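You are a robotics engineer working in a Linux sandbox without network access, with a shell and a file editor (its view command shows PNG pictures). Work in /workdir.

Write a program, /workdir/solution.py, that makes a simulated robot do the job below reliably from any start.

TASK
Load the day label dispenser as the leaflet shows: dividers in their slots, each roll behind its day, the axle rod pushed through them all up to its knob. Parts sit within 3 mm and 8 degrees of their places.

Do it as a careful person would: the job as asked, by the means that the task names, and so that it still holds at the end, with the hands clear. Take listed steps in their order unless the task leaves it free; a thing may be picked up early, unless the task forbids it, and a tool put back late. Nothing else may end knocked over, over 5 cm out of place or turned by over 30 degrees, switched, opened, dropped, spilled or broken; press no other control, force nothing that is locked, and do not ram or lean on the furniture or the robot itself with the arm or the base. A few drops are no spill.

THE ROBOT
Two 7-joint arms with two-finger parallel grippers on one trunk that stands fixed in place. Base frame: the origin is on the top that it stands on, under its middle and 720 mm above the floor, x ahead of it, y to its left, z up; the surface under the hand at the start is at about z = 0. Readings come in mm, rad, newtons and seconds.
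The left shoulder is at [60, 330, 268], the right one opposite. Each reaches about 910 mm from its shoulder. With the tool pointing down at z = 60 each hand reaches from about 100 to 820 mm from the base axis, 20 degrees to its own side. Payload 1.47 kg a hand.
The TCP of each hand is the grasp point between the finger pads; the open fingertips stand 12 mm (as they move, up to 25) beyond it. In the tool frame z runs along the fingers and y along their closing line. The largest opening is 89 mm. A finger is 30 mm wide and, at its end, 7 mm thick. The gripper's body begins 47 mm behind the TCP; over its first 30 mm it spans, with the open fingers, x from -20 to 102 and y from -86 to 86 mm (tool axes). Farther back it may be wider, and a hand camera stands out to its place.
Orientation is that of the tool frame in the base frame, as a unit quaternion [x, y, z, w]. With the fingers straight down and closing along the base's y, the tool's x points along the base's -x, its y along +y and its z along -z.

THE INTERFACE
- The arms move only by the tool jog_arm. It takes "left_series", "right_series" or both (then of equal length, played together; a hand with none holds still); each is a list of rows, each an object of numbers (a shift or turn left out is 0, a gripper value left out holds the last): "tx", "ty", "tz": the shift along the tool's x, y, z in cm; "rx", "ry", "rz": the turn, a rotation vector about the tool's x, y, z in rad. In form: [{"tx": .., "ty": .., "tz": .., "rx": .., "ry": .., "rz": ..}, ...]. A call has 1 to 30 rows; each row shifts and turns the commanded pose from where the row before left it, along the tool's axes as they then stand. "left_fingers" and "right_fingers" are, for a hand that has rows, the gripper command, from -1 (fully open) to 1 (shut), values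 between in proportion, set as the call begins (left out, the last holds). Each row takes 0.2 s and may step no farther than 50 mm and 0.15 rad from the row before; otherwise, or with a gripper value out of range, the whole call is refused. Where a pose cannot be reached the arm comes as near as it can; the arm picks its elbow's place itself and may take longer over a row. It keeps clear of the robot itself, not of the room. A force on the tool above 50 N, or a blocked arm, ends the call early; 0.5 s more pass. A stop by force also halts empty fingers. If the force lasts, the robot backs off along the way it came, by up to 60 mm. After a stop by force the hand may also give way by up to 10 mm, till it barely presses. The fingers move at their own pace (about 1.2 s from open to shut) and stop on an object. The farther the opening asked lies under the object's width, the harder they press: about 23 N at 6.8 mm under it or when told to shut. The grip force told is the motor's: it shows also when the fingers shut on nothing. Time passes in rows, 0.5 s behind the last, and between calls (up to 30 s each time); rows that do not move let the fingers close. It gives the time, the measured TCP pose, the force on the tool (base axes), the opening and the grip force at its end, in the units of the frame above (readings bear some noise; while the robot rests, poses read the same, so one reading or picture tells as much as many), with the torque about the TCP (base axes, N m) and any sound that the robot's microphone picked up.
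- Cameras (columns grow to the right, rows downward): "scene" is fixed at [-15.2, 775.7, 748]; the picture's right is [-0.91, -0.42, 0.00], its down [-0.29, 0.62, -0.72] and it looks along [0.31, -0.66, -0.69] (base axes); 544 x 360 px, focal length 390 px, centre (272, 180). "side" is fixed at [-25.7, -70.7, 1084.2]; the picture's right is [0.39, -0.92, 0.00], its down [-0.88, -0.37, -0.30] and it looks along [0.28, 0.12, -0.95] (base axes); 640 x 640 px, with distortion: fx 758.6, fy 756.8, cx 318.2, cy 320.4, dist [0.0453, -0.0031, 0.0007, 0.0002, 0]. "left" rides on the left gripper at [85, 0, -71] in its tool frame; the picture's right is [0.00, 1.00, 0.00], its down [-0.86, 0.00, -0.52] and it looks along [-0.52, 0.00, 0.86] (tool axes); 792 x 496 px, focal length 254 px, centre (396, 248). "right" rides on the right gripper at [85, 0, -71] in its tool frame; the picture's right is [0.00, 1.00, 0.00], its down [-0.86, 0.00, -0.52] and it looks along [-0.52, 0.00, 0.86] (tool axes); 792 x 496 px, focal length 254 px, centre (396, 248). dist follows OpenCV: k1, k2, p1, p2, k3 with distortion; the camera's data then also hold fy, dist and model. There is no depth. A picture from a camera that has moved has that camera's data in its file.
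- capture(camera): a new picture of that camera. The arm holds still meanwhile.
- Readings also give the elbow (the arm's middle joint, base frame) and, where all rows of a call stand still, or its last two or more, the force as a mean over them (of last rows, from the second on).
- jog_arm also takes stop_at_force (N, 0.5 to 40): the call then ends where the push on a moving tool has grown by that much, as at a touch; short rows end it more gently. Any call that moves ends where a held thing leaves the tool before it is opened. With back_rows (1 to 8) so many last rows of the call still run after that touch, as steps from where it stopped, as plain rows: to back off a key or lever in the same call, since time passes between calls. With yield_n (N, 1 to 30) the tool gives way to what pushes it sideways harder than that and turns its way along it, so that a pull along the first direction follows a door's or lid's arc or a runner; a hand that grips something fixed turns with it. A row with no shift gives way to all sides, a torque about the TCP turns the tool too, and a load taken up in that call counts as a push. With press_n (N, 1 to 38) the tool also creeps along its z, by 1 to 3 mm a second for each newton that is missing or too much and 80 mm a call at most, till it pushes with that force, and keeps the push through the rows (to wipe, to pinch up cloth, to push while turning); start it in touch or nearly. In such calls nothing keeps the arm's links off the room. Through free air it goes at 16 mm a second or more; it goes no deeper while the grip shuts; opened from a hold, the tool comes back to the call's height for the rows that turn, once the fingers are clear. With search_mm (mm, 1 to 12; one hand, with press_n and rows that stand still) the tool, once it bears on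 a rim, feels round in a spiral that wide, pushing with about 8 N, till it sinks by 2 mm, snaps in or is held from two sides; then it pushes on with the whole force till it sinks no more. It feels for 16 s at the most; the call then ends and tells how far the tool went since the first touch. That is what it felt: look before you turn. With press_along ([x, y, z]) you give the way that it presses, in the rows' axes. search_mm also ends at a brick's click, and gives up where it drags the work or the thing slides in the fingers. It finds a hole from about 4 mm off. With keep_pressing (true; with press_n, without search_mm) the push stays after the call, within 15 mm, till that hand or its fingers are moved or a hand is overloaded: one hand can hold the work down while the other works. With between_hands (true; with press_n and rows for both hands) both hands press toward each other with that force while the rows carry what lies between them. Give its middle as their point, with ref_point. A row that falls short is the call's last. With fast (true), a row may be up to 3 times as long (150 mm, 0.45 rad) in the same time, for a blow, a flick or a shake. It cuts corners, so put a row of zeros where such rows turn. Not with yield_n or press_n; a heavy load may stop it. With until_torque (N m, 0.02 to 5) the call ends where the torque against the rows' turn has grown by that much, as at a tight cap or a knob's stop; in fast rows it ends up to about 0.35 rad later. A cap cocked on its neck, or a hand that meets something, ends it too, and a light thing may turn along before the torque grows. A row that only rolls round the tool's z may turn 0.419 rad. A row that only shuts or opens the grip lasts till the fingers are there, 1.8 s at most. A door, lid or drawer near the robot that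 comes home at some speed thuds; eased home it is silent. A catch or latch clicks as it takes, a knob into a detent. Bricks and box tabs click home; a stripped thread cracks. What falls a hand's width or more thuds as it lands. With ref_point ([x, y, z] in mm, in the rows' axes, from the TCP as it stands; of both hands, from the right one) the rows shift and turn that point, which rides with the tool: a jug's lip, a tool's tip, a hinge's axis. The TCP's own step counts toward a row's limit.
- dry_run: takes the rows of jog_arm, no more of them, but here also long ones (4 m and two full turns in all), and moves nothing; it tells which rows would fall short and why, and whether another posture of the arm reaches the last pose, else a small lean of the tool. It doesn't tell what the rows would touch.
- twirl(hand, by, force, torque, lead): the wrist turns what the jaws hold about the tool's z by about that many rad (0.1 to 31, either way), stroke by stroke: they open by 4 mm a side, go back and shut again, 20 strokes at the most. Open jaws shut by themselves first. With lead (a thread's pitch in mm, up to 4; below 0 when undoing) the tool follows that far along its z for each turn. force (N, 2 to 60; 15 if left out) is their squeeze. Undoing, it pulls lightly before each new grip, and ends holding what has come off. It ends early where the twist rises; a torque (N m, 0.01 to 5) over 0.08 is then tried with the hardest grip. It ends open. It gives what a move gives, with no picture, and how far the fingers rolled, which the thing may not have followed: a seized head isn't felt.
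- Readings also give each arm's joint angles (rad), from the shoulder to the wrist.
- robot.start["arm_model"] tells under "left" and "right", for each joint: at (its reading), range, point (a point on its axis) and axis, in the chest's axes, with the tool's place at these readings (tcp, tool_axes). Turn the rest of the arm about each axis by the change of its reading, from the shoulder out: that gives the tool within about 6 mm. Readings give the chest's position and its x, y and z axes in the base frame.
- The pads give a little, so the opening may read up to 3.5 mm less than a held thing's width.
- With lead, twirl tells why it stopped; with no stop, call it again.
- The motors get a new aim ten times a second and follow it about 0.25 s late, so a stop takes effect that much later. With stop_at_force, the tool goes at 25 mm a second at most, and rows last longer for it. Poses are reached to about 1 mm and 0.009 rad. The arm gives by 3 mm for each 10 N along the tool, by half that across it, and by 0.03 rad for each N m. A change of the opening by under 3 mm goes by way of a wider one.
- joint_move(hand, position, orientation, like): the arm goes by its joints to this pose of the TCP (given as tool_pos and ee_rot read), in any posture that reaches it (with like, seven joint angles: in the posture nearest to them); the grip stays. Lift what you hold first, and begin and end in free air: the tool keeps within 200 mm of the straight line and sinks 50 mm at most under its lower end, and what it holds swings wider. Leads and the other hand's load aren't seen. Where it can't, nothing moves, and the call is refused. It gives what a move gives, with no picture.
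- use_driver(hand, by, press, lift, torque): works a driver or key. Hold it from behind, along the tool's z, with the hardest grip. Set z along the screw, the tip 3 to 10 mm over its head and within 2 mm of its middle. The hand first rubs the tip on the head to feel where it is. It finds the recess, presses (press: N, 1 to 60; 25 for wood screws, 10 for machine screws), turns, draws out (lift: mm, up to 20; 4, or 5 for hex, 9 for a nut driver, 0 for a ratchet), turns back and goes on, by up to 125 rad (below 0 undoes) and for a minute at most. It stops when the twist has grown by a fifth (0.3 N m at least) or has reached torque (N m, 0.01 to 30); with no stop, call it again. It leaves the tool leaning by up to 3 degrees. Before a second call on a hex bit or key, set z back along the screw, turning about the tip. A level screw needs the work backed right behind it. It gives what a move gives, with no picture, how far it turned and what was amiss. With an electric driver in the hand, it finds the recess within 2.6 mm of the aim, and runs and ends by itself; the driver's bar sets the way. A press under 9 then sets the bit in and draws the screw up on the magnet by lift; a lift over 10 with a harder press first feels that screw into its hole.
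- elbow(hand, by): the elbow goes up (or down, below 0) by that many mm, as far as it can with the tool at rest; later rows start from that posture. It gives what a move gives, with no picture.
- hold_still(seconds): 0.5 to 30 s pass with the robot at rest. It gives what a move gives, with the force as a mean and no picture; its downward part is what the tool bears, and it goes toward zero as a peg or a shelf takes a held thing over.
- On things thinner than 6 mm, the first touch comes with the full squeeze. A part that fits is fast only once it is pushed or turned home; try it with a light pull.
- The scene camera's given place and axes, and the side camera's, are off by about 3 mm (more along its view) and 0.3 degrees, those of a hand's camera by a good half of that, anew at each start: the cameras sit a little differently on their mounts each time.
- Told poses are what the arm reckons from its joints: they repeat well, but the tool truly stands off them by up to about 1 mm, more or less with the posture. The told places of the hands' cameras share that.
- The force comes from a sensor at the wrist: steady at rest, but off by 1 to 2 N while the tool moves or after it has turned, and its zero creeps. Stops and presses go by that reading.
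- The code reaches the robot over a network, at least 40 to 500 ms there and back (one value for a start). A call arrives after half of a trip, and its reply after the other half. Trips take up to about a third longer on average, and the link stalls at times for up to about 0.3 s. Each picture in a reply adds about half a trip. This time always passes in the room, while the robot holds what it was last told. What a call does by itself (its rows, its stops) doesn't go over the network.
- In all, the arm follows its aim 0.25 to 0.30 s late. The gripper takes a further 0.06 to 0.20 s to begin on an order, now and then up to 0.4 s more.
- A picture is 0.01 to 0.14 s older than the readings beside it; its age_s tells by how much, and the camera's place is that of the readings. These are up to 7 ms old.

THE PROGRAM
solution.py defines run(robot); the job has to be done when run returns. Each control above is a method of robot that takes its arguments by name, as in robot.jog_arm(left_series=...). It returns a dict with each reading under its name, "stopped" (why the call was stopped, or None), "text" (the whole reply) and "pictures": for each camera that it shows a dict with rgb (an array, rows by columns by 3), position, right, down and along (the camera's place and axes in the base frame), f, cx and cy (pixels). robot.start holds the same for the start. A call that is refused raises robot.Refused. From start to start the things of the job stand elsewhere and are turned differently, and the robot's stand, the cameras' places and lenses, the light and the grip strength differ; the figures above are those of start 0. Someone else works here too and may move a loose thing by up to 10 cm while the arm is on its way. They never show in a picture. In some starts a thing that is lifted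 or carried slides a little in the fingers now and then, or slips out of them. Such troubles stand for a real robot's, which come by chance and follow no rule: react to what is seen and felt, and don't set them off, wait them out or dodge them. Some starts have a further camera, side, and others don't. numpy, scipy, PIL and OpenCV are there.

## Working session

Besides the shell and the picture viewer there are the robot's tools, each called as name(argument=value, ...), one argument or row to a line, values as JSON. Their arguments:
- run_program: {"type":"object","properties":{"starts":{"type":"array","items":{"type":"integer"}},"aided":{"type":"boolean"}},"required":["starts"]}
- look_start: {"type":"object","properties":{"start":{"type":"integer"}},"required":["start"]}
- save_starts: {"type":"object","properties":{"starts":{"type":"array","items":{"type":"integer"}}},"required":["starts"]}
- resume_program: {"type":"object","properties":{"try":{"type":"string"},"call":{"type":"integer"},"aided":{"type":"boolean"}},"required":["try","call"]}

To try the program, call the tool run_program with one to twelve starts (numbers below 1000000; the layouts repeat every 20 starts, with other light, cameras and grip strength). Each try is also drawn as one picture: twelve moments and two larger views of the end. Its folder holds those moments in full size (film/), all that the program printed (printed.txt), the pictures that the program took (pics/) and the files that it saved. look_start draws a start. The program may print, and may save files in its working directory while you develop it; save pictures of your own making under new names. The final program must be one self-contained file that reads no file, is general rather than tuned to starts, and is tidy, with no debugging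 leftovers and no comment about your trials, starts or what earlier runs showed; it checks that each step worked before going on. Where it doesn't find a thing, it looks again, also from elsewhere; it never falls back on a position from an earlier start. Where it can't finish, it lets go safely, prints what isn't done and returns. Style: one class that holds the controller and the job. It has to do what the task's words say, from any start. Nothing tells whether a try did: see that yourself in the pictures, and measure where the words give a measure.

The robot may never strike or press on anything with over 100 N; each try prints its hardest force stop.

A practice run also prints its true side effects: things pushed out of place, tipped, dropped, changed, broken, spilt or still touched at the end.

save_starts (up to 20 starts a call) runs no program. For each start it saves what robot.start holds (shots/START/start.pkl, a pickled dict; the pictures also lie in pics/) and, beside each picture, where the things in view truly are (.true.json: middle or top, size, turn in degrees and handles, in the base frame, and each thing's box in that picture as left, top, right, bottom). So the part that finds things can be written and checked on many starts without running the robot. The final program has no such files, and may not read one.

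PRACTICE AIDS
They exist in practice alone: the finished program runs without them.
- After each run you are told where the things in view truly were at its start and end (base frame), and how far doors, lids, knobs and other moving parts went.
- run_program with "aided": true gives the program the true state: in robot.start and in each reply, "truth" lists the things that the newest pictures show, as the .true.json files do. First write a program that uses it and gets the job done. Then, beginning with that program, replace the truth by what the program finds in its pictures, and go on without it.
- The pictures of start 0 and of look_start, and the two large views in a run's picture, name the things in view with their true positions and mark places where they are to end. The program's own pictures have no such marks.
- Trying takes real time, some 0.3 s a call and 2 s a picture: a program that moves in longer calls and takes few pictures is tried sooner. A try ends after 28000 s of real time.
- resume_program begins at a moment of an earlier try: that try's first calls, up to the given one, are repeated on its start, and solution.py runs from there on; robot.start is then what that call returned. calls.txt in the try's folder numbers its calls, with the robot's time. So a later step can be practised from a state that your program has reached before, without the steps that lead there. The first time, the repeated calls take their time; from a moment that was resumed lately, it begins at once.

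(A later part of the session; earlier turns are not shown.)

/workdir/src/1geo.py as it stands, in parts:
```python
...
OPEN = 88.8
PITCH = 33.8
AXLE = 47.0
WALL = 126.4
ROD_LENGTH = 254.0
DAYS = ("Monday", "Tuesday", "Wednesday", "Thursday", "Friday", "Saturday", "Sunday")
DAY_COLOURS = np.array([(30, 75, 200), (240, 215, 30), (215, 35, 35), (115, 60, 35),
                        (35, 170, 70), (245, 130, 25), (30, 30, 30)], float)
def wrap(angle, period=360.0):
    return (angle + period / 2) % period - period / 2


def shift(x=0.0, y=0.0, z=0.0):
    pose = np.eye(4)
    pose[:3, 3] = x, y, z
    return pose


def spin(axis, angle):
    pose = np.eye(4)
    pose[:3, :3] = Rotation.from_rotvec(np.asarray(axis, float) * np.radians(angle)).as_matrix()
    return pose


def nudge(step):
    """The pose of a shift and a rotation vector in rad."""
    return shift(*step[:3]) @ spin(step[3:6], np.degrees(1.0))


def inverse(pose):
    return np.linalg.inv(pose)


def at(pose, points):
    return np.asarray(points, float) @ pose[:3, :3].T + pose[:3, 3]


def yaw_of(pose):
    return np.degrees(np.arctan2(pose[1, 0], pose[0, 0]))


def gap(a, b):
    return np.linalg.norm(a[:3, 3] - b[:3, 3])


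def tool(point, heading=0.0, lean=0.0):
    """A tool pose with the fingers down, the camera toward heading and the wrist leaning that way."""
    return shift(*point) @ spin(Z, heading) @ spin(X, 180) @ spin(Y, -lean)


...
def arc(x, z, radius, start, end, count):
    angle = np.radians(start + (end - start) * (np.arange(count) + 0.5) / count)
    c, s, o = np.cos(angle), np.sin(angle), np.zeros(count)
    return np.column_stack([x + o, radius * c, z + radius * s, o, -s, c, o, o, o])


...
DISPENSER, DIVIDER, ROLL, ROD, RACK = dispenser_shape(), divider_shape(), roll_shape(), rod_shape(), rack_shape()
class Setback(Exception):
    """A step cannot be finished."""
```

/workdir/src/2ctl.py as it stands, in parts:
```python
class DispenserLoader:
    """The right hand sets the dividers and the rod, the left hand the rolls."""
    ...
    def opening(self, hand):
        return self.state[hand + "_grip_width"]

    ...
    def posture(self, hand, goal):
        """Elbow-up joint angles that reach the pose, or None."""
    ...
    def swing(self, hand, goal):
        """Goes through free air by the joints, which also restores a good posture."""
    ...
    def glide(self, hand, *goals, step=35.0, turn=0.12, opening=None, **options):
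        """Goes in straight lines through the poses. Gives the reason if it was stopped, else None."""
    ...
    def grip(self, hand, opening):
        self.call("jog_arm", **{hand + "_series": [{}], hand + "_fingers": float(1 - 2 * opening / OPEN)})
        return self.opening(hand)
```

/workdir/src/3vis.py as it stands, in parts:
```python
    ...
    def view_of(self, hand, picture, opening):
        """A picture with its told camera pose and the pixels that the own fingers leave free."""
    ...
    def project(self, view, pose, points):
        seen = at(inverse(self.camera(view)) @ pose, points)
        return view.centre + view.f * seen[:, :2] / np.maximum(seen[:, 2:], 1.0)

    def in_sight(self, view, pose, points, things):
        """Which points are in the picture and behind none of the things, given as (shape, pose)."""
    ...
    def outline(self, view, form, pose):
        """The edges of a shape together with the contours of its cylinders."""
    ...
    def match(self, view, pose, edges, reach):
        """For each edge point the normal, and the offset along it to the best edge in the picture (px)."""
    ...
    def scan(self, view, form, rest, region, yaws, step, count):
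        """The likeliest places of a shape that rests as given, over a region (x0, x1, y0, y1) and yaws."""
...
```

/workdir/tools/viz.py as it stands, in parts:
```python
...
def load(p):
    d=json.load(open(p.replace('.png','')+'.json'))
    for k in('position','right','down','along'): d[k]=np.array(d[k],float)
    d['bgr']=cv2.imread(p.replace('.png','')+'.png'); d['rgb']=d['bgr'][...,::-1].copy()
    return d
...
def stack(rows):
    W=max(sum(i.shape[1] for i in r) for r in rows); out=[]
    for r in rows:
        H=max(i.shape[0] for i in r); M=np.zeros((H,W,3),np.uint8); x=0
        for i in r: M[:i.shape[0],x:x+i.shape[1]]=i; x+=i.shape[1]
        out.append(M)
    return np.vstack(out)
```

```bash
cd /workdir; cat > src/4job.py <<'E'
    # Finding the things

    def look(self, hand):
        picture = self.call("capture", camera=hand)["pictures"][hand]
        return self.view_of(hand, picture, self.opening(hand))

    def reachable(self, hand, goals):
        """The first of the poses that the hand reaches with room to spare."""
        for goal in goals:
            inward = np.array(self.robot.start["arm_model"][hand]["point"][0][:2]) - goal[:2, 3]
            if self.posture(hand, shift(*inward * 12 / np.linalg.norm(inward)) @ goal) is not None:
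                return goal
        raise Setback(f"the {hand} hand does not reach {np.round(goal[:3, 3])}")

    def look_from(self, hand, point, heading=0.0):
        self.travel(hand, self.reachable(hand, [tool(point, heading, lean) for lean in (-15, -5, 5, 15, 25)]))
        return self.look(hand)

    def travel(self, hand, goal):
        """Takes the hand to a pose above the things, after the other hand has made room."""
        other = "left" if hand == "right" else "right"
        if abs(goal[1, 3] - self.aim[other][1, 3]) < 260:
            self.park(other)
        if self.aim[hand][2, 3] < 130:
            self.glide(hand, shift(z=140 - self.aim[hand][2, 3]) @ self.aim[hand])
        self.swing(hand, goal)

    def park(self, hand):
        goal = tool((230, 520 if hand == "left" else -500, 260))
        if gap(goal, self.aim[hand]) > 5:
            if self.aim[hand][2, 3] < 130:
                self.glide(hand, shift(z=170 - self.aim[hand][2, 3]) @ self.aim[hand])
            self.swing(hand, goal)

    def slot(self, index):
        return self.dispenser @ shift((index - 2.5) * PITCH, 0, AXLE)

    def bay(self, day):
        return self.dispenser @ shift((day - 3) * PITCH, 0, AXLE)

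    def contents(self, dispenser=None):
        """What has been loaded so far, as (shape, pose)."""
        dispenser = self.dispenser if dispenser is None else dispenser
        return ([(DIVIDER, dispenser @ pose) for pose in self.dividers.values()]
                + [(ROLL, dispenser @ pose) for pose in self.rolls.values()])

    def label_match(self, view, pose):
        """Above zero where the day labels show their colours, below zero where they should and do not."""
        patch = np.array([(x, y, 20) for x in np.linspace(-14, 14, 12) for y in np.linspace(-47.5, -40, 5)])
        score = 0.0
        for day in (0, 1, 2, 4, 5):
            colour = self.colour(view, pose, patch + (day - 3) * PITCH * X, [(DISPENSER, pose), *self.contents(pose)])
            if colour is not None:
                expected = DAY_COLOURS[day] - DAY_COLOURS[day].mean()
                score += np.clip((colour - colour.mean()) @ expected / (expected @ expected) * 6 - 1, -1, 1) / 5
        return score

    def spot_dispenser(self, views, region, yaws):
        """Searches the pictures for the dispenser. Gives its pose, or None."""
        fits = []
        for view in views:
            for guess in self.scan(view, DISPENSER, np.eye(4), region, yaws, 5, 12):
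                for pose in (guess, guess @ spin(Z, 180)):
                    fit = self.fit([view], DISPENSER, pose, (4, 4, 3, 0, 0, 3), self.contents(pose))
                    fit.merit = fit.share + 0.2 * np.mean([self.label_match(each, fit.pose) for each in views])
                    fits += [fit] * (fit.count > 120)
        best = max(fits, key=lambda fit: fit.merit, default=None)
        return shift(z=-best.pose[2, 3]) @ best.pose if best and best.share > 0.45 else None

    def find_dispenser(self, hand):
        """Looks for the dispenser all over the work area, from several places if need be."""
        for point in ((260, 90, 240), (300, -40, 240), (300, 220, 240), (200, 90, 280)):
            view = self.look_from(hand, point)
            pose = self.spot_dispenser([view], (110, 430, -120, 300), np.arange(0, 180, 3.0))
            if pose is not None:
                self.dispenser = pose
                return
        raise Setback("the dispenser was not found")

    def follow_dispenser(self, view, held=()):
        """Refines the dispenser's pose. False if it is not where it was."""
        level = shift(z=-self.dispenser[2, 3]) @ self.dispenser
        fits = [self.fit([view], DISPENSER, pose, (3, 3, 0.7, 0, 0, 2), [*self.contents(pose), *held])
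                for pose in (level, level @ shift(PITCH), level @ shift(-PITCH))]
        if fits[0].share < 0.45 or fits[0].share < max(fit.share for fit in fits) - 0.03:
            return False
        self.dispenser = fits[0].pose
        return True

    def calibrate(self, hand):
        """Corrects the mount of a hand's camera from three views of the dispenser."""
        for _ in range(3):
            x, y = self.dispenser[:2, 3]
            views = [self.look_from(hand, (x, y, z), heading) for heading, z in ((-60, 150), (0, 200), (60, 150))]
            fits = [self.fit([view], DISPENSER, self.dispenser, (4, 4, 3, 0, 0, 2), reach=7) for view in views]
            if min(fit.share for fit in fits) > 0.45:
                pose = shift(z=-fits[1].pose[2, 3]) @ fits[1].pose
                if sum(self.label_match(view, pose) - self.label_match(view, pose @ spin(Z, 180)) for view in views) < 0:
                    pose = pose @ spin(Z, 180)
                fit = self.fit(views, DISPENSER, pose, (4, 4, 0, 0, 0, 3), reach=7, calibrate=True)
                if fit.share > 0.5:
                    self.dispenser = fit.pose
                    return
                self.mount[hand] = np.eye(4)
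            self.find_dispenser(hand)
        raise Setback("the dispenser was not seen clearly")

    def find_rack(self):
        for point in ((290, -210, 230), (300, -330, 250), (300, -90, 250)):
            view = self.look_from("right", point)
            guesses = self.scan(view, RACK, np.eye(4), (90, 400, -430, 0), np.arange(-180, 0, 3.0), 6, 8)
            best = max((self.fit([view], RACK, pose, (4, 4, 0, 0, 0, 3)) for pose in guesses), key=lambda fit: fit.hits)
            if best.share > 0.5 and best.count > 80:
                self.rack = best.pose
                return view
        raise Setback("the divider rack was not found")

    def roll_colour(self, view, pose, others):
        """How far the colour of a roll is from that of each day."""
        band = np.vstack([arc(x, 0, 27, 0, 360, 48)[:, :3] for x in (-9, -6, -3, 0, 3, 6, 9)])
        colour = self.colour(view, pose, band, [(ROLL, pose), *others])
        if colour is None:
            return np.full(7, 9.0)
        pixels = view.image[view.free][::7]
        white = np.median(pixels[pixels.min(1) >= np.percentile(pixels.min(1), 60)], axis=0)
        ratio = np.log((colour / white * 220 + 30) / (DAY_COLOURS + 30))
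        return np.linalg.norm(ratio - 0.6 * ratio.mean(1, keepdims=True), axis=1)

    def find_rolls(self):
        """Finds the rolls that wait in the cradle and tells their days by colour."""
        wanted = [day for day in range(7) if day not in self.rolls]
        found = []
        for point in ((300, 380, 210), (300, 470, 210), (300, 290, 210)):
            view = self.look_from("left", point)
            guesses = self.scan(view, ROLL, shift(z=35), (110, 450, 120, 660), np.arange(-170, 0, 8.0), 4, 50)
            fits = [self.fit([view], ROLL, pose, (3, 3, 1.5, 0, 1, 5)) for pose in guesses]
            for fit in sorted(fits, key=lambda fit: -fit.share):
                if fit.share > 0.5 and fit.count > 40 and all(gap(fit.pose, pose) > 24 for pose, _ in found):
                    found.append((fit.pose, self.roll_colour(view, fit.pose, [])[wanted] - fit.share))
            if len(found) >= len(wanted):
                break
        if found:
            rows, columns = linear_sum_assignment(np.array([cost for _, cost in found]))
            self.waiting = {wanted[column]: found[row][0] for row, column in zip(rows, columns)}

    # The job

    def survey(self):
        for hand, side in (("right", -1), ("left", 1)):
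            x, y, _ = self.aim[hand][:3, 3]
            raised = shift(z=max(0, 350 - self.aim[hand][2, 3])) @ self.aim[hand]
            self.glide(hand, raised, shift(min(x, 330) - x, side * max(side * y, 200) - y) @ raised)
        self.find_dispenser("right")
        self.calibrate("right")
        self.find_rack()
        self.calibrate("left")
        self.find_rolls()

    def square_up(self):
        """Slides the dispenser between cradle and rack, with its Sunday end toward the rod."""
        rack_edge = at(self.rack, [(-150, -55, 0), (-150, 135, 0)])[:, 1].max()
        cradle_edge = min((pose[1, 3] - 30 for pose in self.waiting.values()), default=rack_edge + 320)
        goal = shift(240, (rack_edge + cradle_edge) / 2) @ spin(Z, -90)
        for _ in range(5):
            turn = wrap(yaw_of(goal) - yaw_of(self.dispenser))
            if gap(goal, self.dispenser) < 25 and abs(turn) < 8:
                return
            hold = tool((0, 0, 41), 0 if abs(wrap(yaw_of(self.dispenser) + turn / 2 - 60)) < 90 else 180)
            self.travel("right", shift(z=110) @ self.dispenser @ hold)
            self.grip("right", OPEN)
            if not self.follow_dispenser(self.look("right")):
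                self.find_dispenser("right")
                continue
            start = self.dispenser @ hold
            self.glide("right", shift(z=50) @ start)
            if not self.glide("right", start, step=8, stop_at_force=8) and 68 < self.grip("right", 0) < 78:
                turn = wrap(yaw_of(goal) - yaw_of(self.dispenser))
                there = shift(*(goal - self.dispenser)[:2, 3], 6.5) @ self.dispenser
                self.glide("right", shift(z=6.5) @ start, there @ hold, step=10)
                self.glide("right", there @ spin(Z, turn / 2) @ hold, there @ spin(Z, turn) @ hold, turn=0.06)
                self.glide("right", shift(z=-6.5) @ self.aim["right"], step=3)
                self.dispenser = self.aim["right"] @ inverse(hold)
            self.grip("right", OPEN)
            self.glide("right", shift(z=110) @ self.aim["right"])
            if not self.follow_dispenser(self.look("right")):
                self.find_dispenser("right")
        raise Setback("the dispenser could not be turned toward the rod")

    def see_divider(self, view, index):
        """The best fit of a divider that stands in this slot, upright or leaning."""
        foot = self.slot(index) @ shift(z=-27)
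        others = [(DISPENSER, self.dispenser)] + [thing for thing in self.contents() if gap(thing[1], self.slot(index)) > 8]
        fits = [self.fit([view], DIVIDER, foot @ spin(Y, lean) @ shift(z=27), (0.5, 0.5, 1, 0, 1, 0.3), others, reach=3)
                for lean in (0, -2, 2, -4, 4, -6, 6)]
        best = max(fits, key=lambda fit: fit.share)
        best.lean = np.degrees(np.arcsin((inverse(self.dispenser) @ best.pose)[0, 2]))
        return best

    def fetch_divider(self, place):
        """Takes the divider from a place in the rack. Gives its pose in the hand, or None."""
        hold = tool((0, 0, 0), 90, 20) @ shift(z=-36.5)
        for _ in range(3):
            seat = shift((place - 2.5) * 40, 0, 35)
            self.travel("right", self.rack @ shift(-35, 0, 65) @ seat @ hold)
            view = self.look("right")
            rack = self.fit([view], RACK, self.rack, (3, 3, 0.7, 0, 0, 2))
            fit = max((self.fit([view], DIVIDER, rack.pose @ seat @ shift(z=-27) @ spin(Y, lean) @ shift(z=27),
                                (1, 1, 0.5, 0, 1, 0.5), [(RACK, rack.pose)], reach=4) for lean in (-2, 0, 2)),
                      key=lambda fit: fit.share)
            self.note("rack", rack.share, rack.count, fit.share, M(inverse(rack.pose @ seat) @ fit.pose))
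            if fit.share < 0.45:
                self.find_rack()
                continue
            self.rack = rack.pose
            grasp = shift(*(fit.pose - self.rack @ seat)[:3, 3]) @ self.rack @ seat @ hold
            self.glide("right", shift(z=55) @ grasp, opening=20)
            if not self.glide("right", grasp, step=8, stop_at_force=8) and 1.5 < self.grip("right", 0) < 5:
                self.glide("right", shift(z=20) @ grasp, step=10)
                self.glide("right", shift(z=92) @ grasp)
                return inverse(hold)
            self.grip("right", 20)
            self.glide("right", shift(z=65) @ grasp)
        return None

    def set_divider(self, index):
        held = self.fetch_divider(index)
        if held is None:
            raise Setback("a divider could not be taken from the rack")
        hold = inverse(held)
        self.glide("right", shift(z=80) @ self.slot(index) @ hold)
        self.glide("right", shift(z=55) @ self.slot(index) @ hold)
        if self.opening("right") < 1.5:
            self.lost("right")
        view = self.look("right")
        if not self.follow_dispenser(view, [(DIVIDER, self.pose("right") @ held)]):
            self.lost("right")
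        fit = self.fit([view], DIVIDER, self.pose("right") @ held, (1, 2, 2, 0, 0.5, 0.5), reach=3)
        self.note("in hand", fit.share, fit.count, M(inverse(self.pose("right") @ held) @ fit.pose))
        for x, y in ((0, 0), (0, 1.5), (0, -1.5), (1.2, 0), (-1.2, 0), (0, 3.5), (0, -3.5)):
            seat = self.slot(index) @ shift(x, y) @ hold
            self.glide("right", shift(z=24) @ seat)
            self.glide("right", shift(z=-1) @ seat, step=2, stop_at_force=5)
            self.note("seat", (x, y), M(inverse(seat) @ self.pose("right"))[:3], self.state["right_wrist_force"])
            if (self.pose("right") - seat)[2, 3] < 3:
                break
            self.glide("right", shift(z=8) @ self.aim["right"])
        else:
            raise Setback(f"divider {index + 1} does not go into its slot")
        self.glide("right", shift(z=1.5) @ self.aim["right"])
        self.grip("right", 7)
        self.glide("right", shift(z=25) @ self.aim["right"], step=8)
        self.glide("right", shift(z=65) @ seat, opening=20)
        view = self.look("right")
        self.follow_dispenser(view)
        fit = self.see_divider(view, index)
        self.note("divider", index, fit.share, fit.lean, M(inverse(self.slot(index)) @ fit.pose)[:3], self.true_error("divider", self.slot(index)))
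        self.dividers[index] = inverse(self.dispenser) @ self.slot(index)

    def above(self, hand, pose, distance, leans=(0, 5, 10, 15, 20, 25)):
        """A reachable tool pose at that distance from a part, with the fingers closing along its axis."""
        return self.reachable(hand, [pose @ tool((0, 0, 0), 90, lean) @ shift(z=-distance) for lean in leans])

    def spread_bay(self, day):
        """Stands up the dividers of a bay, if they lean into it."""
        self.travel("left", shift(z=50) @ self.above("left", self.bay(day), 50))
        for _ in range(3):
            view = self.look("left")
            if not self.follow_dispenser(view):
                self.lost("left")
            fits = {index: self.see_divider(view, index) for index in (day - 1, day) if index in self.dividers}
            self.note("bay", day, [(fit.share, fit.lean) for fit in fits.values()], [self.true_error("divider", self.slot(i)) for i in fits])
            if all(fit.lean * (day - index - 0.5) < 0.8 for index, fit in fits.items()):
                return
            between = self.above("left", self.bay(day), 49)
            self.grip("left", 0)
            self.glide("left", shift(z=15) @ between)
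            if not self.glide("left", between, step=4, stop_at_force=4):
                self.grip("left", 16.5)
            self.glide("left", shift(z=50) @ between)

    def fetch_roll(self, day):
        for _ in range(3):
            if day not in self.waiting:
                self.find_rolls()
                continue
            self.travel("left", shift(z=70) @ self.above("left", self.waiting[day], 41))
            view = self.look("left")
            others = [(ROLL, pose) for other, pose in self.waiting.items() if other != day]
            fit = self.fit([view], ROLL, self.waiting[day], (3, 3, 1, 0, 1, 3), others)
            self.note("roll", day, fit.share, M(inverse(self.waiting[day]) @ fit.pose), np.round(self.roll_colour(view, fit.pose, others), 2).tolist())
            if fit.share < 0.5:
                self.find_rolls()
                continue
            pose = shift(*fit.pose[:3, 3]) @ spin(Z, yaw_of(fit.pose))
            grasp = self.above("left", pose, 41)
            self.glide("left", shift(z=40) @ grasp, opening=42)
            if not self.glide("left", grasp, step=8, stop_at_force=8) and 21 < self.grip("left", 0) < 28:
                self.glide("left", shift(z=30) @ grasp, step=12)
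                self.glide("left", shift(z=92) @ grasp)
                del self.waiting[day]
                return shift(z=41) @ inverse(tool((0, 0, 0), 90))
            self.grip("left", 42)
            self.glide("left", shift(z=70) @ grasp)
        raise Setback(f"the {DAYS[day]} roll could not be taken from the cradle")

    def set_roll(self, day):
        self.spread_bay(day)
        held = self.fetch_roll(day)
        self.glide("left", shift(z=60) @ self.above("left", self.bay(day) @ shift(z=17.5), 41))
        if self.opening("left") < 20:
            self.lost("left")
        view = self.look("left")
        fit = self.fit([view], ROLL, self.pose("left") @ held, (1, 4, 4, 0, 1, 1), reach=7)
        self.note("in hand", fit.share, fit.count, M(inverse(self.pose("left") @ held) @ fit.pose))
        if not self.follow_dispenser(view, [(ROLL, fit.pose)]):
            self.lost("left")
        release = self.above("left", self.bay(day) @ shift(z=17.5), 41)
        self.glide("left", shift(z=48) @ release)
        self.glide("left", release, step=4, stop_at_force=4)
        self.note("lowered", M(inverse(release) @ self.pose("left"))[:3])
        self.grip("left", 30)
        self.glide("left", shift(z=45) @ release)
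        view = self.look("left")
        self.follow_dispenser(view)
        fit = self.fit([view], ROLL, self.bay(day), (2, 1, 1, 0, 2, 2), [(DISPENSER, self.dispenser), *self.contents()])
        self.note("placed", day, fit.share, M(inverse(self.bay(day)) @ fit.pose), self.true_error("label roll", self.bay(day)))
        self.rolls[day] = inverse(self.dispenser) @ self.bay(day)

    def set_rod(self):
        self.look_from("right", (*self.dispenser[:2, 3], 170))
        if not self.follow_dispenser(self.look("right")):
            self.lost("right")
        view = self.find_rack()
        rod = self.fit([view], ROD, self.rack @ shift(115, 94.3, 28), (4, 2, 0.5, 0, 0.3, 1), [(RACK, self.rack)]).pose
        hold = tool((-19, 0, 12), 180)
        self.travel("right", shift(z=100) @ rod @ hold)
        self.grip("right", 60)
        view = self.look("right")
        fit = self.fit([view], ROD, rod, (3, 2, 0.5, 0, 0.3, 0.5), [(RACK, self.rack)])
        self.note("rod", fit.share, M(inverse(rod) @ fit.pose))
        grasp = shift(*fit.pose[:3, 3]) @ spin(Z, yaw_of(fit.pose)) @ hold
        self.glide("right", shift(z=40) @ grasp, opening=30)
        self.glide("right", grasp, step=8, stop_at_force=8)
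        self.note("rod grip", self.grip("right", 0))
        self.glide("right", shift(z=20) @ grasp, step=8)
        held = inverse(hold)

        def axle(out):
            return self.dispenser @ shift(WALL + out, 0, AXLE) @ spin(X, -20)

        self.glide("right", shift(z=40) @ grasp, shift(z=20) @ axle(ROD_LENGTH + 15) @ hold, axle(ROD_LENGTH + 15) @ hold, step=20)
        if self.opening("right") < 5:
            self.lost("right")
        self.swing("left", self.dispenser @ tool((70, 10, 125), 90, 15))
        views = [self.look("left"), self.look("right")]
        fit = self.fit(views, ROD, self.pose("right") @ held, (0.5, 1, 1, 0, 2, 1), [(DISPENSER, self.dispenser)])
        self.note("rod in hand", fit.share, M(inverse(self.pose("right") @ held) @ fit.pose), "tip", at(inverse(axle(0)) @ fit.pose, -ROD_LENGTH * X), self.true_error("rod", axle(ROD_LENGTH + 15) @ shift(-117)))
        self.park("left")
        for out in (ROD_LENGTH - 15, 130, 38):
            stop = self.glide("right", axle(out) @ hold, step=4, stop_at_force=5)
            self.note("rod at", out, stop, self.state["right_wrist_force"], self.true_error("rod", axle(out) @ shift(-117)))
            if out == 130:
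                old = self.dispenser
                self.note(self.follow_dispenser(self.look("right")), M(inverse(old) @ self.dispenser))
        self.grip("right", 30)
        self.glide("right", shift(z=50) @ self.aim["right"])
        push = tool((20 + 15, 0, 18), 180)
        level = spin(X, 20)
        self.glide("right", shift(z=50) @ axle(50) @ level @ push, opening=0)
        self.look("right")
        self.glide("right", axle(50) @ level @ push, step=8, stop_at_force=5)
        stop = self.glide("right", axle(-3) @ level @ push, step=3, stop_at_force=4)
        self.note("pushed", stop, M(inverse(axle(0) @ level @ push) @ self.pose("right"))[:3], self.true_error("rod", axle(0) @ shift(-117)))
        self.glide("right", axle(10) @ level @ push, shift(z=90) @ axle(10) @ level @ push, opening=OPEN)
        self.look("right")

    def work(self):
        self.survey()
        self.square_up()
        for index in range(6):
            self.set_divider(index)
        for day in range(7):
            self.set_roll(day)
        self.set_rod()
        self.look_from("right", (*self.dispenser[:2, 3], 150))


E
cat > src/9dev.py <<'E'
import json, sys, traceback
def M(T): return np.round([*T[:3,3],*np.degrees(Rotation.from_matrix(T[:3,:3]).as_rotvec())],1).tolist()
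def rnd(a):
    if isinstance(a,(float,np.floating)): return round(float(a),2)
    if isinstance(a,np.ndarray): return np.round(a,1).tolist()
    if isinstance(a,(list,tuple)): return [rnd(x) for x in a]
    return a[:90] if isinstance(a,str) else a
class Dev(DispenserLoader):
    def __init__(s,robot):
        s.log=[]; s.notes=[]; DispenserLoader.__init__(s,robot)
    def note(s,*a): s.notes.append(f"{len(s.log)} "+' '.join(str(rnd(x)) for x in a))
    def true_error(s,name,pose):
        T=[t for t in s.state.get('truth',[]) if name in t['name'] and 'rack' not in t['name']]
        if not T: return None
        t=min(T,key=lambda t:np.linalg.norm(np.subtract(t['centre'],pose[:3,3])))
        return np.round(at(inverse(pose),t['centre']),1).tolist(),t['tilt']
    def lost(s,hand):
        s.note('LOST',hand); s.look(hand); s.call('capture',camera='scene'); s.look_from(hand,(260,s.aim[hand][1,3],220)); raise Setback('lost')
    def call(s,name,**a):
        r=DispenserLoader.call(s,name,**a); f=sys._getframe(1); tag=[]
        while f and f.f_code.co_name!='work': tag.append(f'{f.f_code.co_name}:{f.f_lineno}'); f=f.f_back
        s.log.append(dict(n=len(s.log)+1,tag=' '.join(tag[::-1]),name=name,camera=a.get('camera'),t=s.state['t'],stopped=r.get('stopped'),
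          extra={k:v for k,v in r.items() if not any(w in k for w in('left','right','chest','truth','pictures','text','stopped')) and k!='t'},
          truth=[(t['name'],t['centre'],t['yaw'],t['tilt']) for t in r.get('truth',[])],mount={h:m.tolist() for h,m in s.mount.items()},
          dispenser=None if s.dispenser is None else s.dispenser.tolist(),dividers=list(s.dividers),rolls=list(s.rolls),**{k:s.state[k] for k in s.state if k.startswith(('left_','right_'))}))
        return r
def run(robot):
    j=Dev(robot)
    try: j.work()
    except Setback as e: print('SETBACK',e)
    except Exception: print(traceback.format_exc()[-700:])
    finally: json.dump(j.log,open('log.json','w')); open('notes.txt','w').write('\n'.join(j.notes)+'\n')
E
cat > tools/off.py <<'E'
import sys,json,time,pickle,glob,types; sys.path.insert(0,'/workdir/tools')
exec(''.join(open('/workdir/src/'+f).read() for f in('1geo.py','2ctl.py','3vis.py','4job.py','9dev.py')))
import viz
from viz import stack
def mk():
    return Dev(types.SimpleNamespace(start=pickle.load(open('/workdir/shots/0/start.pkl','rb'))))
def lv(s,p,w=88.8):
    return s.view_of('left' if 'left' in p else 'right',viz.load(p),w)
def run_views(s,run):
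    L=json.load(open(run+'/log.json')); F=sorted((f for f in glob.glob(run+'/pics/*.png') if not f.split('/')[-1].startswith('000')),key=lambda f:int(f.split('/')[-1].split('_')[0]))
    return [(r['tag'],f,r,f[:-4].split('_')[-1]) for r,f in zip([r for r in L if r['name']=='capture'],F)]
def restore(s,r,f):
    h=f[:-4].split('_')[-1]; s.state.update({k:v for k,v in r.items() if k.startswith(('left_','right_'))})
    s.state['truth']=[dict(name=t[0],centre=t[1],yaw=t[2],tilt=t[3]) for t in r['truth']]
    s.mount={k:np.array(m) for k,m in r['mount'].items()}; s.dispenser=None if r['dispenser'] is None else np.array(r['dispenser'])
    s.dividers={i:shift((i-2.5)*PITCH,0,AXLE) for i in r['dividers']}; s.rolls={i:shift((i-3)*PITCH,0,AXLE) for i in r['rolls']}
    return lv(s,f,r[h+'_grip_width'])
def ov(s,v,items,others=(),crop=None,k=2):
    im=cv2.resize(v.image[...,::-1].clip(0,255).astype(np.uint8),None,fx=k,fy=k,interpolation=cv2.INTER_CUBIC)
    for form,pose in items:
        e=s.outline(v,form,pose); e=e[s.in_sight(v,pose,e[:,:3],[(form,pose),*others])]
        if not len(e): continue
        n,o,f=s.match(v,pose,e,1.5)
        for u,g in zip(s.project(v,pose,e[:,:3]),f&(abs(o)<.7)):
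            cv2.circle(im,(int(((u[0]+.5)*k-.5)*16),int(((u[1]+.5)*k-.5)*16)),20,(255,255,0) if g else (255,0,255),-1,cv2.LINE_AA,4)
    if crop: im=im[int(crop[1]*k):int(crop[3]*k),int(crop[0]*k):int(crop[2]*k)]
    return im
def P(T): return np.round([*T[:3,3],yaw_of(T)],1).tolist()
E
cat > tmp/t5.py <<'E'
exec(open('tools/off.py').read())
for run in('runs/008_start0','runs/008_start23'):
    s=mk(); W=run_views(s,run)
    for tag,f,r,h in W[:5]:
        v=lv(s,f); t=time.time(); p=s.spot_dispenser([v],(110,430,-120,300),np.arange(0,180,3.)); print(tag,h,p is not None and (P(p),round(s.label_match(v,p),2)),round(time.time()-t,1))
    v=lv(s,W[1][1]); s.look_from=lambda *a:v; t=time.time(); s.find_rolls(); print(time.time()-t)
    for d,p in sorted(s.waiting.items()): print(d,P(p),[t[1] for t in W[1][2]['truth'] if t[0][:3]==DAYS[d][:3].lower()],np.round(s.roll_colour(v,p,[]),2))
    v=lv(s,W[0][1]); s.find_rack(); print(P(s.rack))
E
python3 tmp/t5.py; cat src/[1-9]*.py > solution.py
```

```text
survey right ([240.8, 157.1, 0.0, 164.2], 0.0) 1.5
survey left ([237.0, 157.6, 0.0, 164.5], np.float64(0.87)) 1.5
cal right ([241.1, 156.4, 0.0, 164.4], np.float64(0.03)) 1.6
cal right ([240.3, 157.5, 0.0, 164.3], np.float64(0.63)) 1.5
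cal right ([238.6, 157.0, 0.0, 164.3], np.float64(0.74)) 1.7
1.140915870666504
0 [339.4, 417.5, 34.8, 5.4] [[323.0, 429.0, 35.0]] [0.65 1.49 1.36 0.88 0.73 1.47 0.52]
1 [227.8, 363.2, 34.3, -89.4] [[225.0, 361.0, 35.0]] [1.8  0.34 1.03 0.65 1.16 0.46 1.13]
2 [334.8, 314.4, 35.7, -84.4] [[334.0, 313.0, 35.0]] [1.61 0.95 0.41 0.33 1.41 0.72 0.88]
3 [213.0, 476.4, 34.9, -85.2] [[214.0, 476.0, 35.0]] [1.52 0.88 0.65 0.09 1.17 0.71 0.6 ]
4 [329.4, 372.4, 34.4, -87.4] [[328.0, 371.0, 35.0]] [1.07 1.12 1.41 0.82 0.38 1.21 0.67]
5 [229.0, 304.3, 35.3, -84.8] [[230.0, 303.0, 35.0]] [1.69 0.51 0.82 0.45 1.18 0.45 0.99]
6 [218.1, 419.3, 34.7, -82.8] [[219.0, 419.0, 35.0]] [1.1  1.23 1.04 0.52 0.87 1.15 0.16]Traceback (most recent call last):
  File "/workdir/tmp/t5.py", line 8, in <module>
    v=lv(s,W[0][1]); s.find_rack(); print(P(s.rack))
                     ~~~~~~~~~~~^^
  File "<string>", line 563, in find_rack
Setback: the divider rack was not found
```

```bash
cd /workdir; cat > tmp/t6.py <<'E'
exec(open('tools/off.py').read())
ims=[]
for run in('runs/008_start0','runs/008_start23'):
    s=mk(); W=run_views(s,run); v=lv(s,W[1][1]); r=W[1][2]
    if run[-1]=='0': s.mount['left']=shift(-0.7,-0.6,-2.5)@nudge(np.r_[0,0,0,np.radians([.17,.13,.04])])
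    guesses = s.scan(v, ROLL, shift(z=35), (110, 450, 120, 660), np.arange(-170, 0, 8.0), 4, 50)
    F=[s.fit([v], ROLL, pose, (3, 3, 1.5, 0, 1, 5)) for pose in guesses]
    print([(k,P(F[k].pose),F[k].count,round(F[k].share,2)) for k in np.argsort([-f.share for f in F])[:16]])
    T=[shift(*t[1])@spin(Z,t[2]+90) for t in r['truth'] if 'label roll' in t[0]]
    G=[s.fit([v], ROLL, pose, (3, 3, 1.5, 0, 1, 5)) for pose in T]; print([(g.count,round(g.share,2)) for g in G])
    band = np.vstack([arc(x, 0, 27, 0, 360, 48)[:, :3] for x in (-9, -6, -3, 0, 3, 6, 9)])
    print([np.round(s.colour(v,g.pose,band,[(ROLL,g.pose)])).tolist() for g in G])
    ims.append(ov(s,v,[(ROLL,g.pose) for g in G],crop=(190,90,450,300),k=3))
cv2.imwrite('tmp/m.png',stack([ims]))
E
python3 tmp/t6.py
```

```text
[(np.int64(23), [337.3, 314.4, 36.0, -84.5], 91, 0.84), (np.int64(13), [219.4, 419.3, 34.4, -84.5], 92, 0.82), (np.int64(10), [214.4, 477.1, 34.7, -84.9], 78, 0.78), (np.int64(7), [235.7, 304.7, 35.3, -84.1], 91, 0.73), (np.int64(49), [328.3, 313.6, 35.3, -84.3], 91, 0.69), (np.int64(39), [346.9, 364.3, 35.0, -174.5], 91, 0.68), (np.int64(29), [350.0, 331.8, 35.1, -174.5], 92, 0.65), (np.int64(37), [341.7, 418.1, 34.9, 5.5], 92, 0.65), (np.int64(34), [338.2, 455.2, 34.8, 5.4], 91, 0.65), (np.int64(19), [331.7, 372.7, 34.8, -87.3], 91, 0.63), (np.int64(6), [233.3, 329.6, 34.6, -84.0], 91, 0.63), (np.int64(3), [351.3, 452.1, 35.7, 5.3], 91, 0.62), (np.int64(25), [351.3, 355.1, 34.9, -174.4], 77, 0.61), (np.int64(28), [345.1, 418.6, 34.9, -174.5], 82, 0.61), (np.int64(9), [354.5, 418.6, 35.1, 5.3], 92, 0.6), (np.int64(17), [319.6, 337.8, 35.3, -84.6], 90, 0.59)]
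[(91, 0.79), (92, 0.65), (91, 0.78), (75, 0.85), (91, 0.59), (92, 0.82), (92, 0.83)]
[[44.0, 73.0, 153.0], [222.0, 204.0, 62.0], [230.0, 100.0, 89.0], [108.0, 58.0, 31.0], [69.0, 158.0, 74.0], [228.0, 163.0, 63.0], [55.0, 50.0, 44.0]]
[(np.int64(1), [220.8, 336.7, 34.8, -89.0], 92, 0.73), (np.int64(6), [324.6, 336.6, 35.1, -89.6], 91, 0.73), (np.int64(28), [342.9, 499.1, 35.5, -0.2], 91, 0.68), (np.int64(18), [225.8, 327.9, 34.9, -89.8], 84, 0.68), (np.int64(21), [339.0, 351.1, 35.2, -0.0], 91, 0.67), (np.int64(45), [338.9, 406.9, 35.0, -0.1], 91, 0.66), (np.int64(46), [338.9, 342.2, 35.0, 0.0], 91, 0.66), (np.int64(4), [322.3, 455.3, 34.2, -90.8], 91, 0.65), (np.int64(10), [342.8, 481.6, 35.0, -0.2], 91, 0.65), (np.int64(5), [352.9, 342.3, 35.1, -0.1], 89, 0.64), (np.int64(24), [338.9, 380.5, 34.9, 0.0], 91, 0.64), (np.int64(25), [338.9, 418.3, 34.7, -0.2], 92, 0.63), (np.int64(2), [352.9, 353.7, 35.1, -0.0], 91, 0.63), (np.int64(49), [255.4, 148.9, 34.6, -32.2], 91, 0.63), (np.int64(27), [289.0, 202.2, 34.4, -32.3], 92, 0.62), (np.int64(26), [231.4, 337.0, 35.4, -88.7], 91, 0.62)]
[(91, 0.55), (91, 0.6), (75, 0.77), (91, 0.7), (91, 0.66), (83, 0.63), (91, 0.73)]
[[84.0, 130.0, 231.0], [234.0, 218.0, 66.0], [225.0, 92.0, 91.0], [156.0, 130.0, 117.0], [101.0, 193.0, 118.0], [229.0, 173.0, 81.0], [113.0, 112.0, 110.0]]
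```

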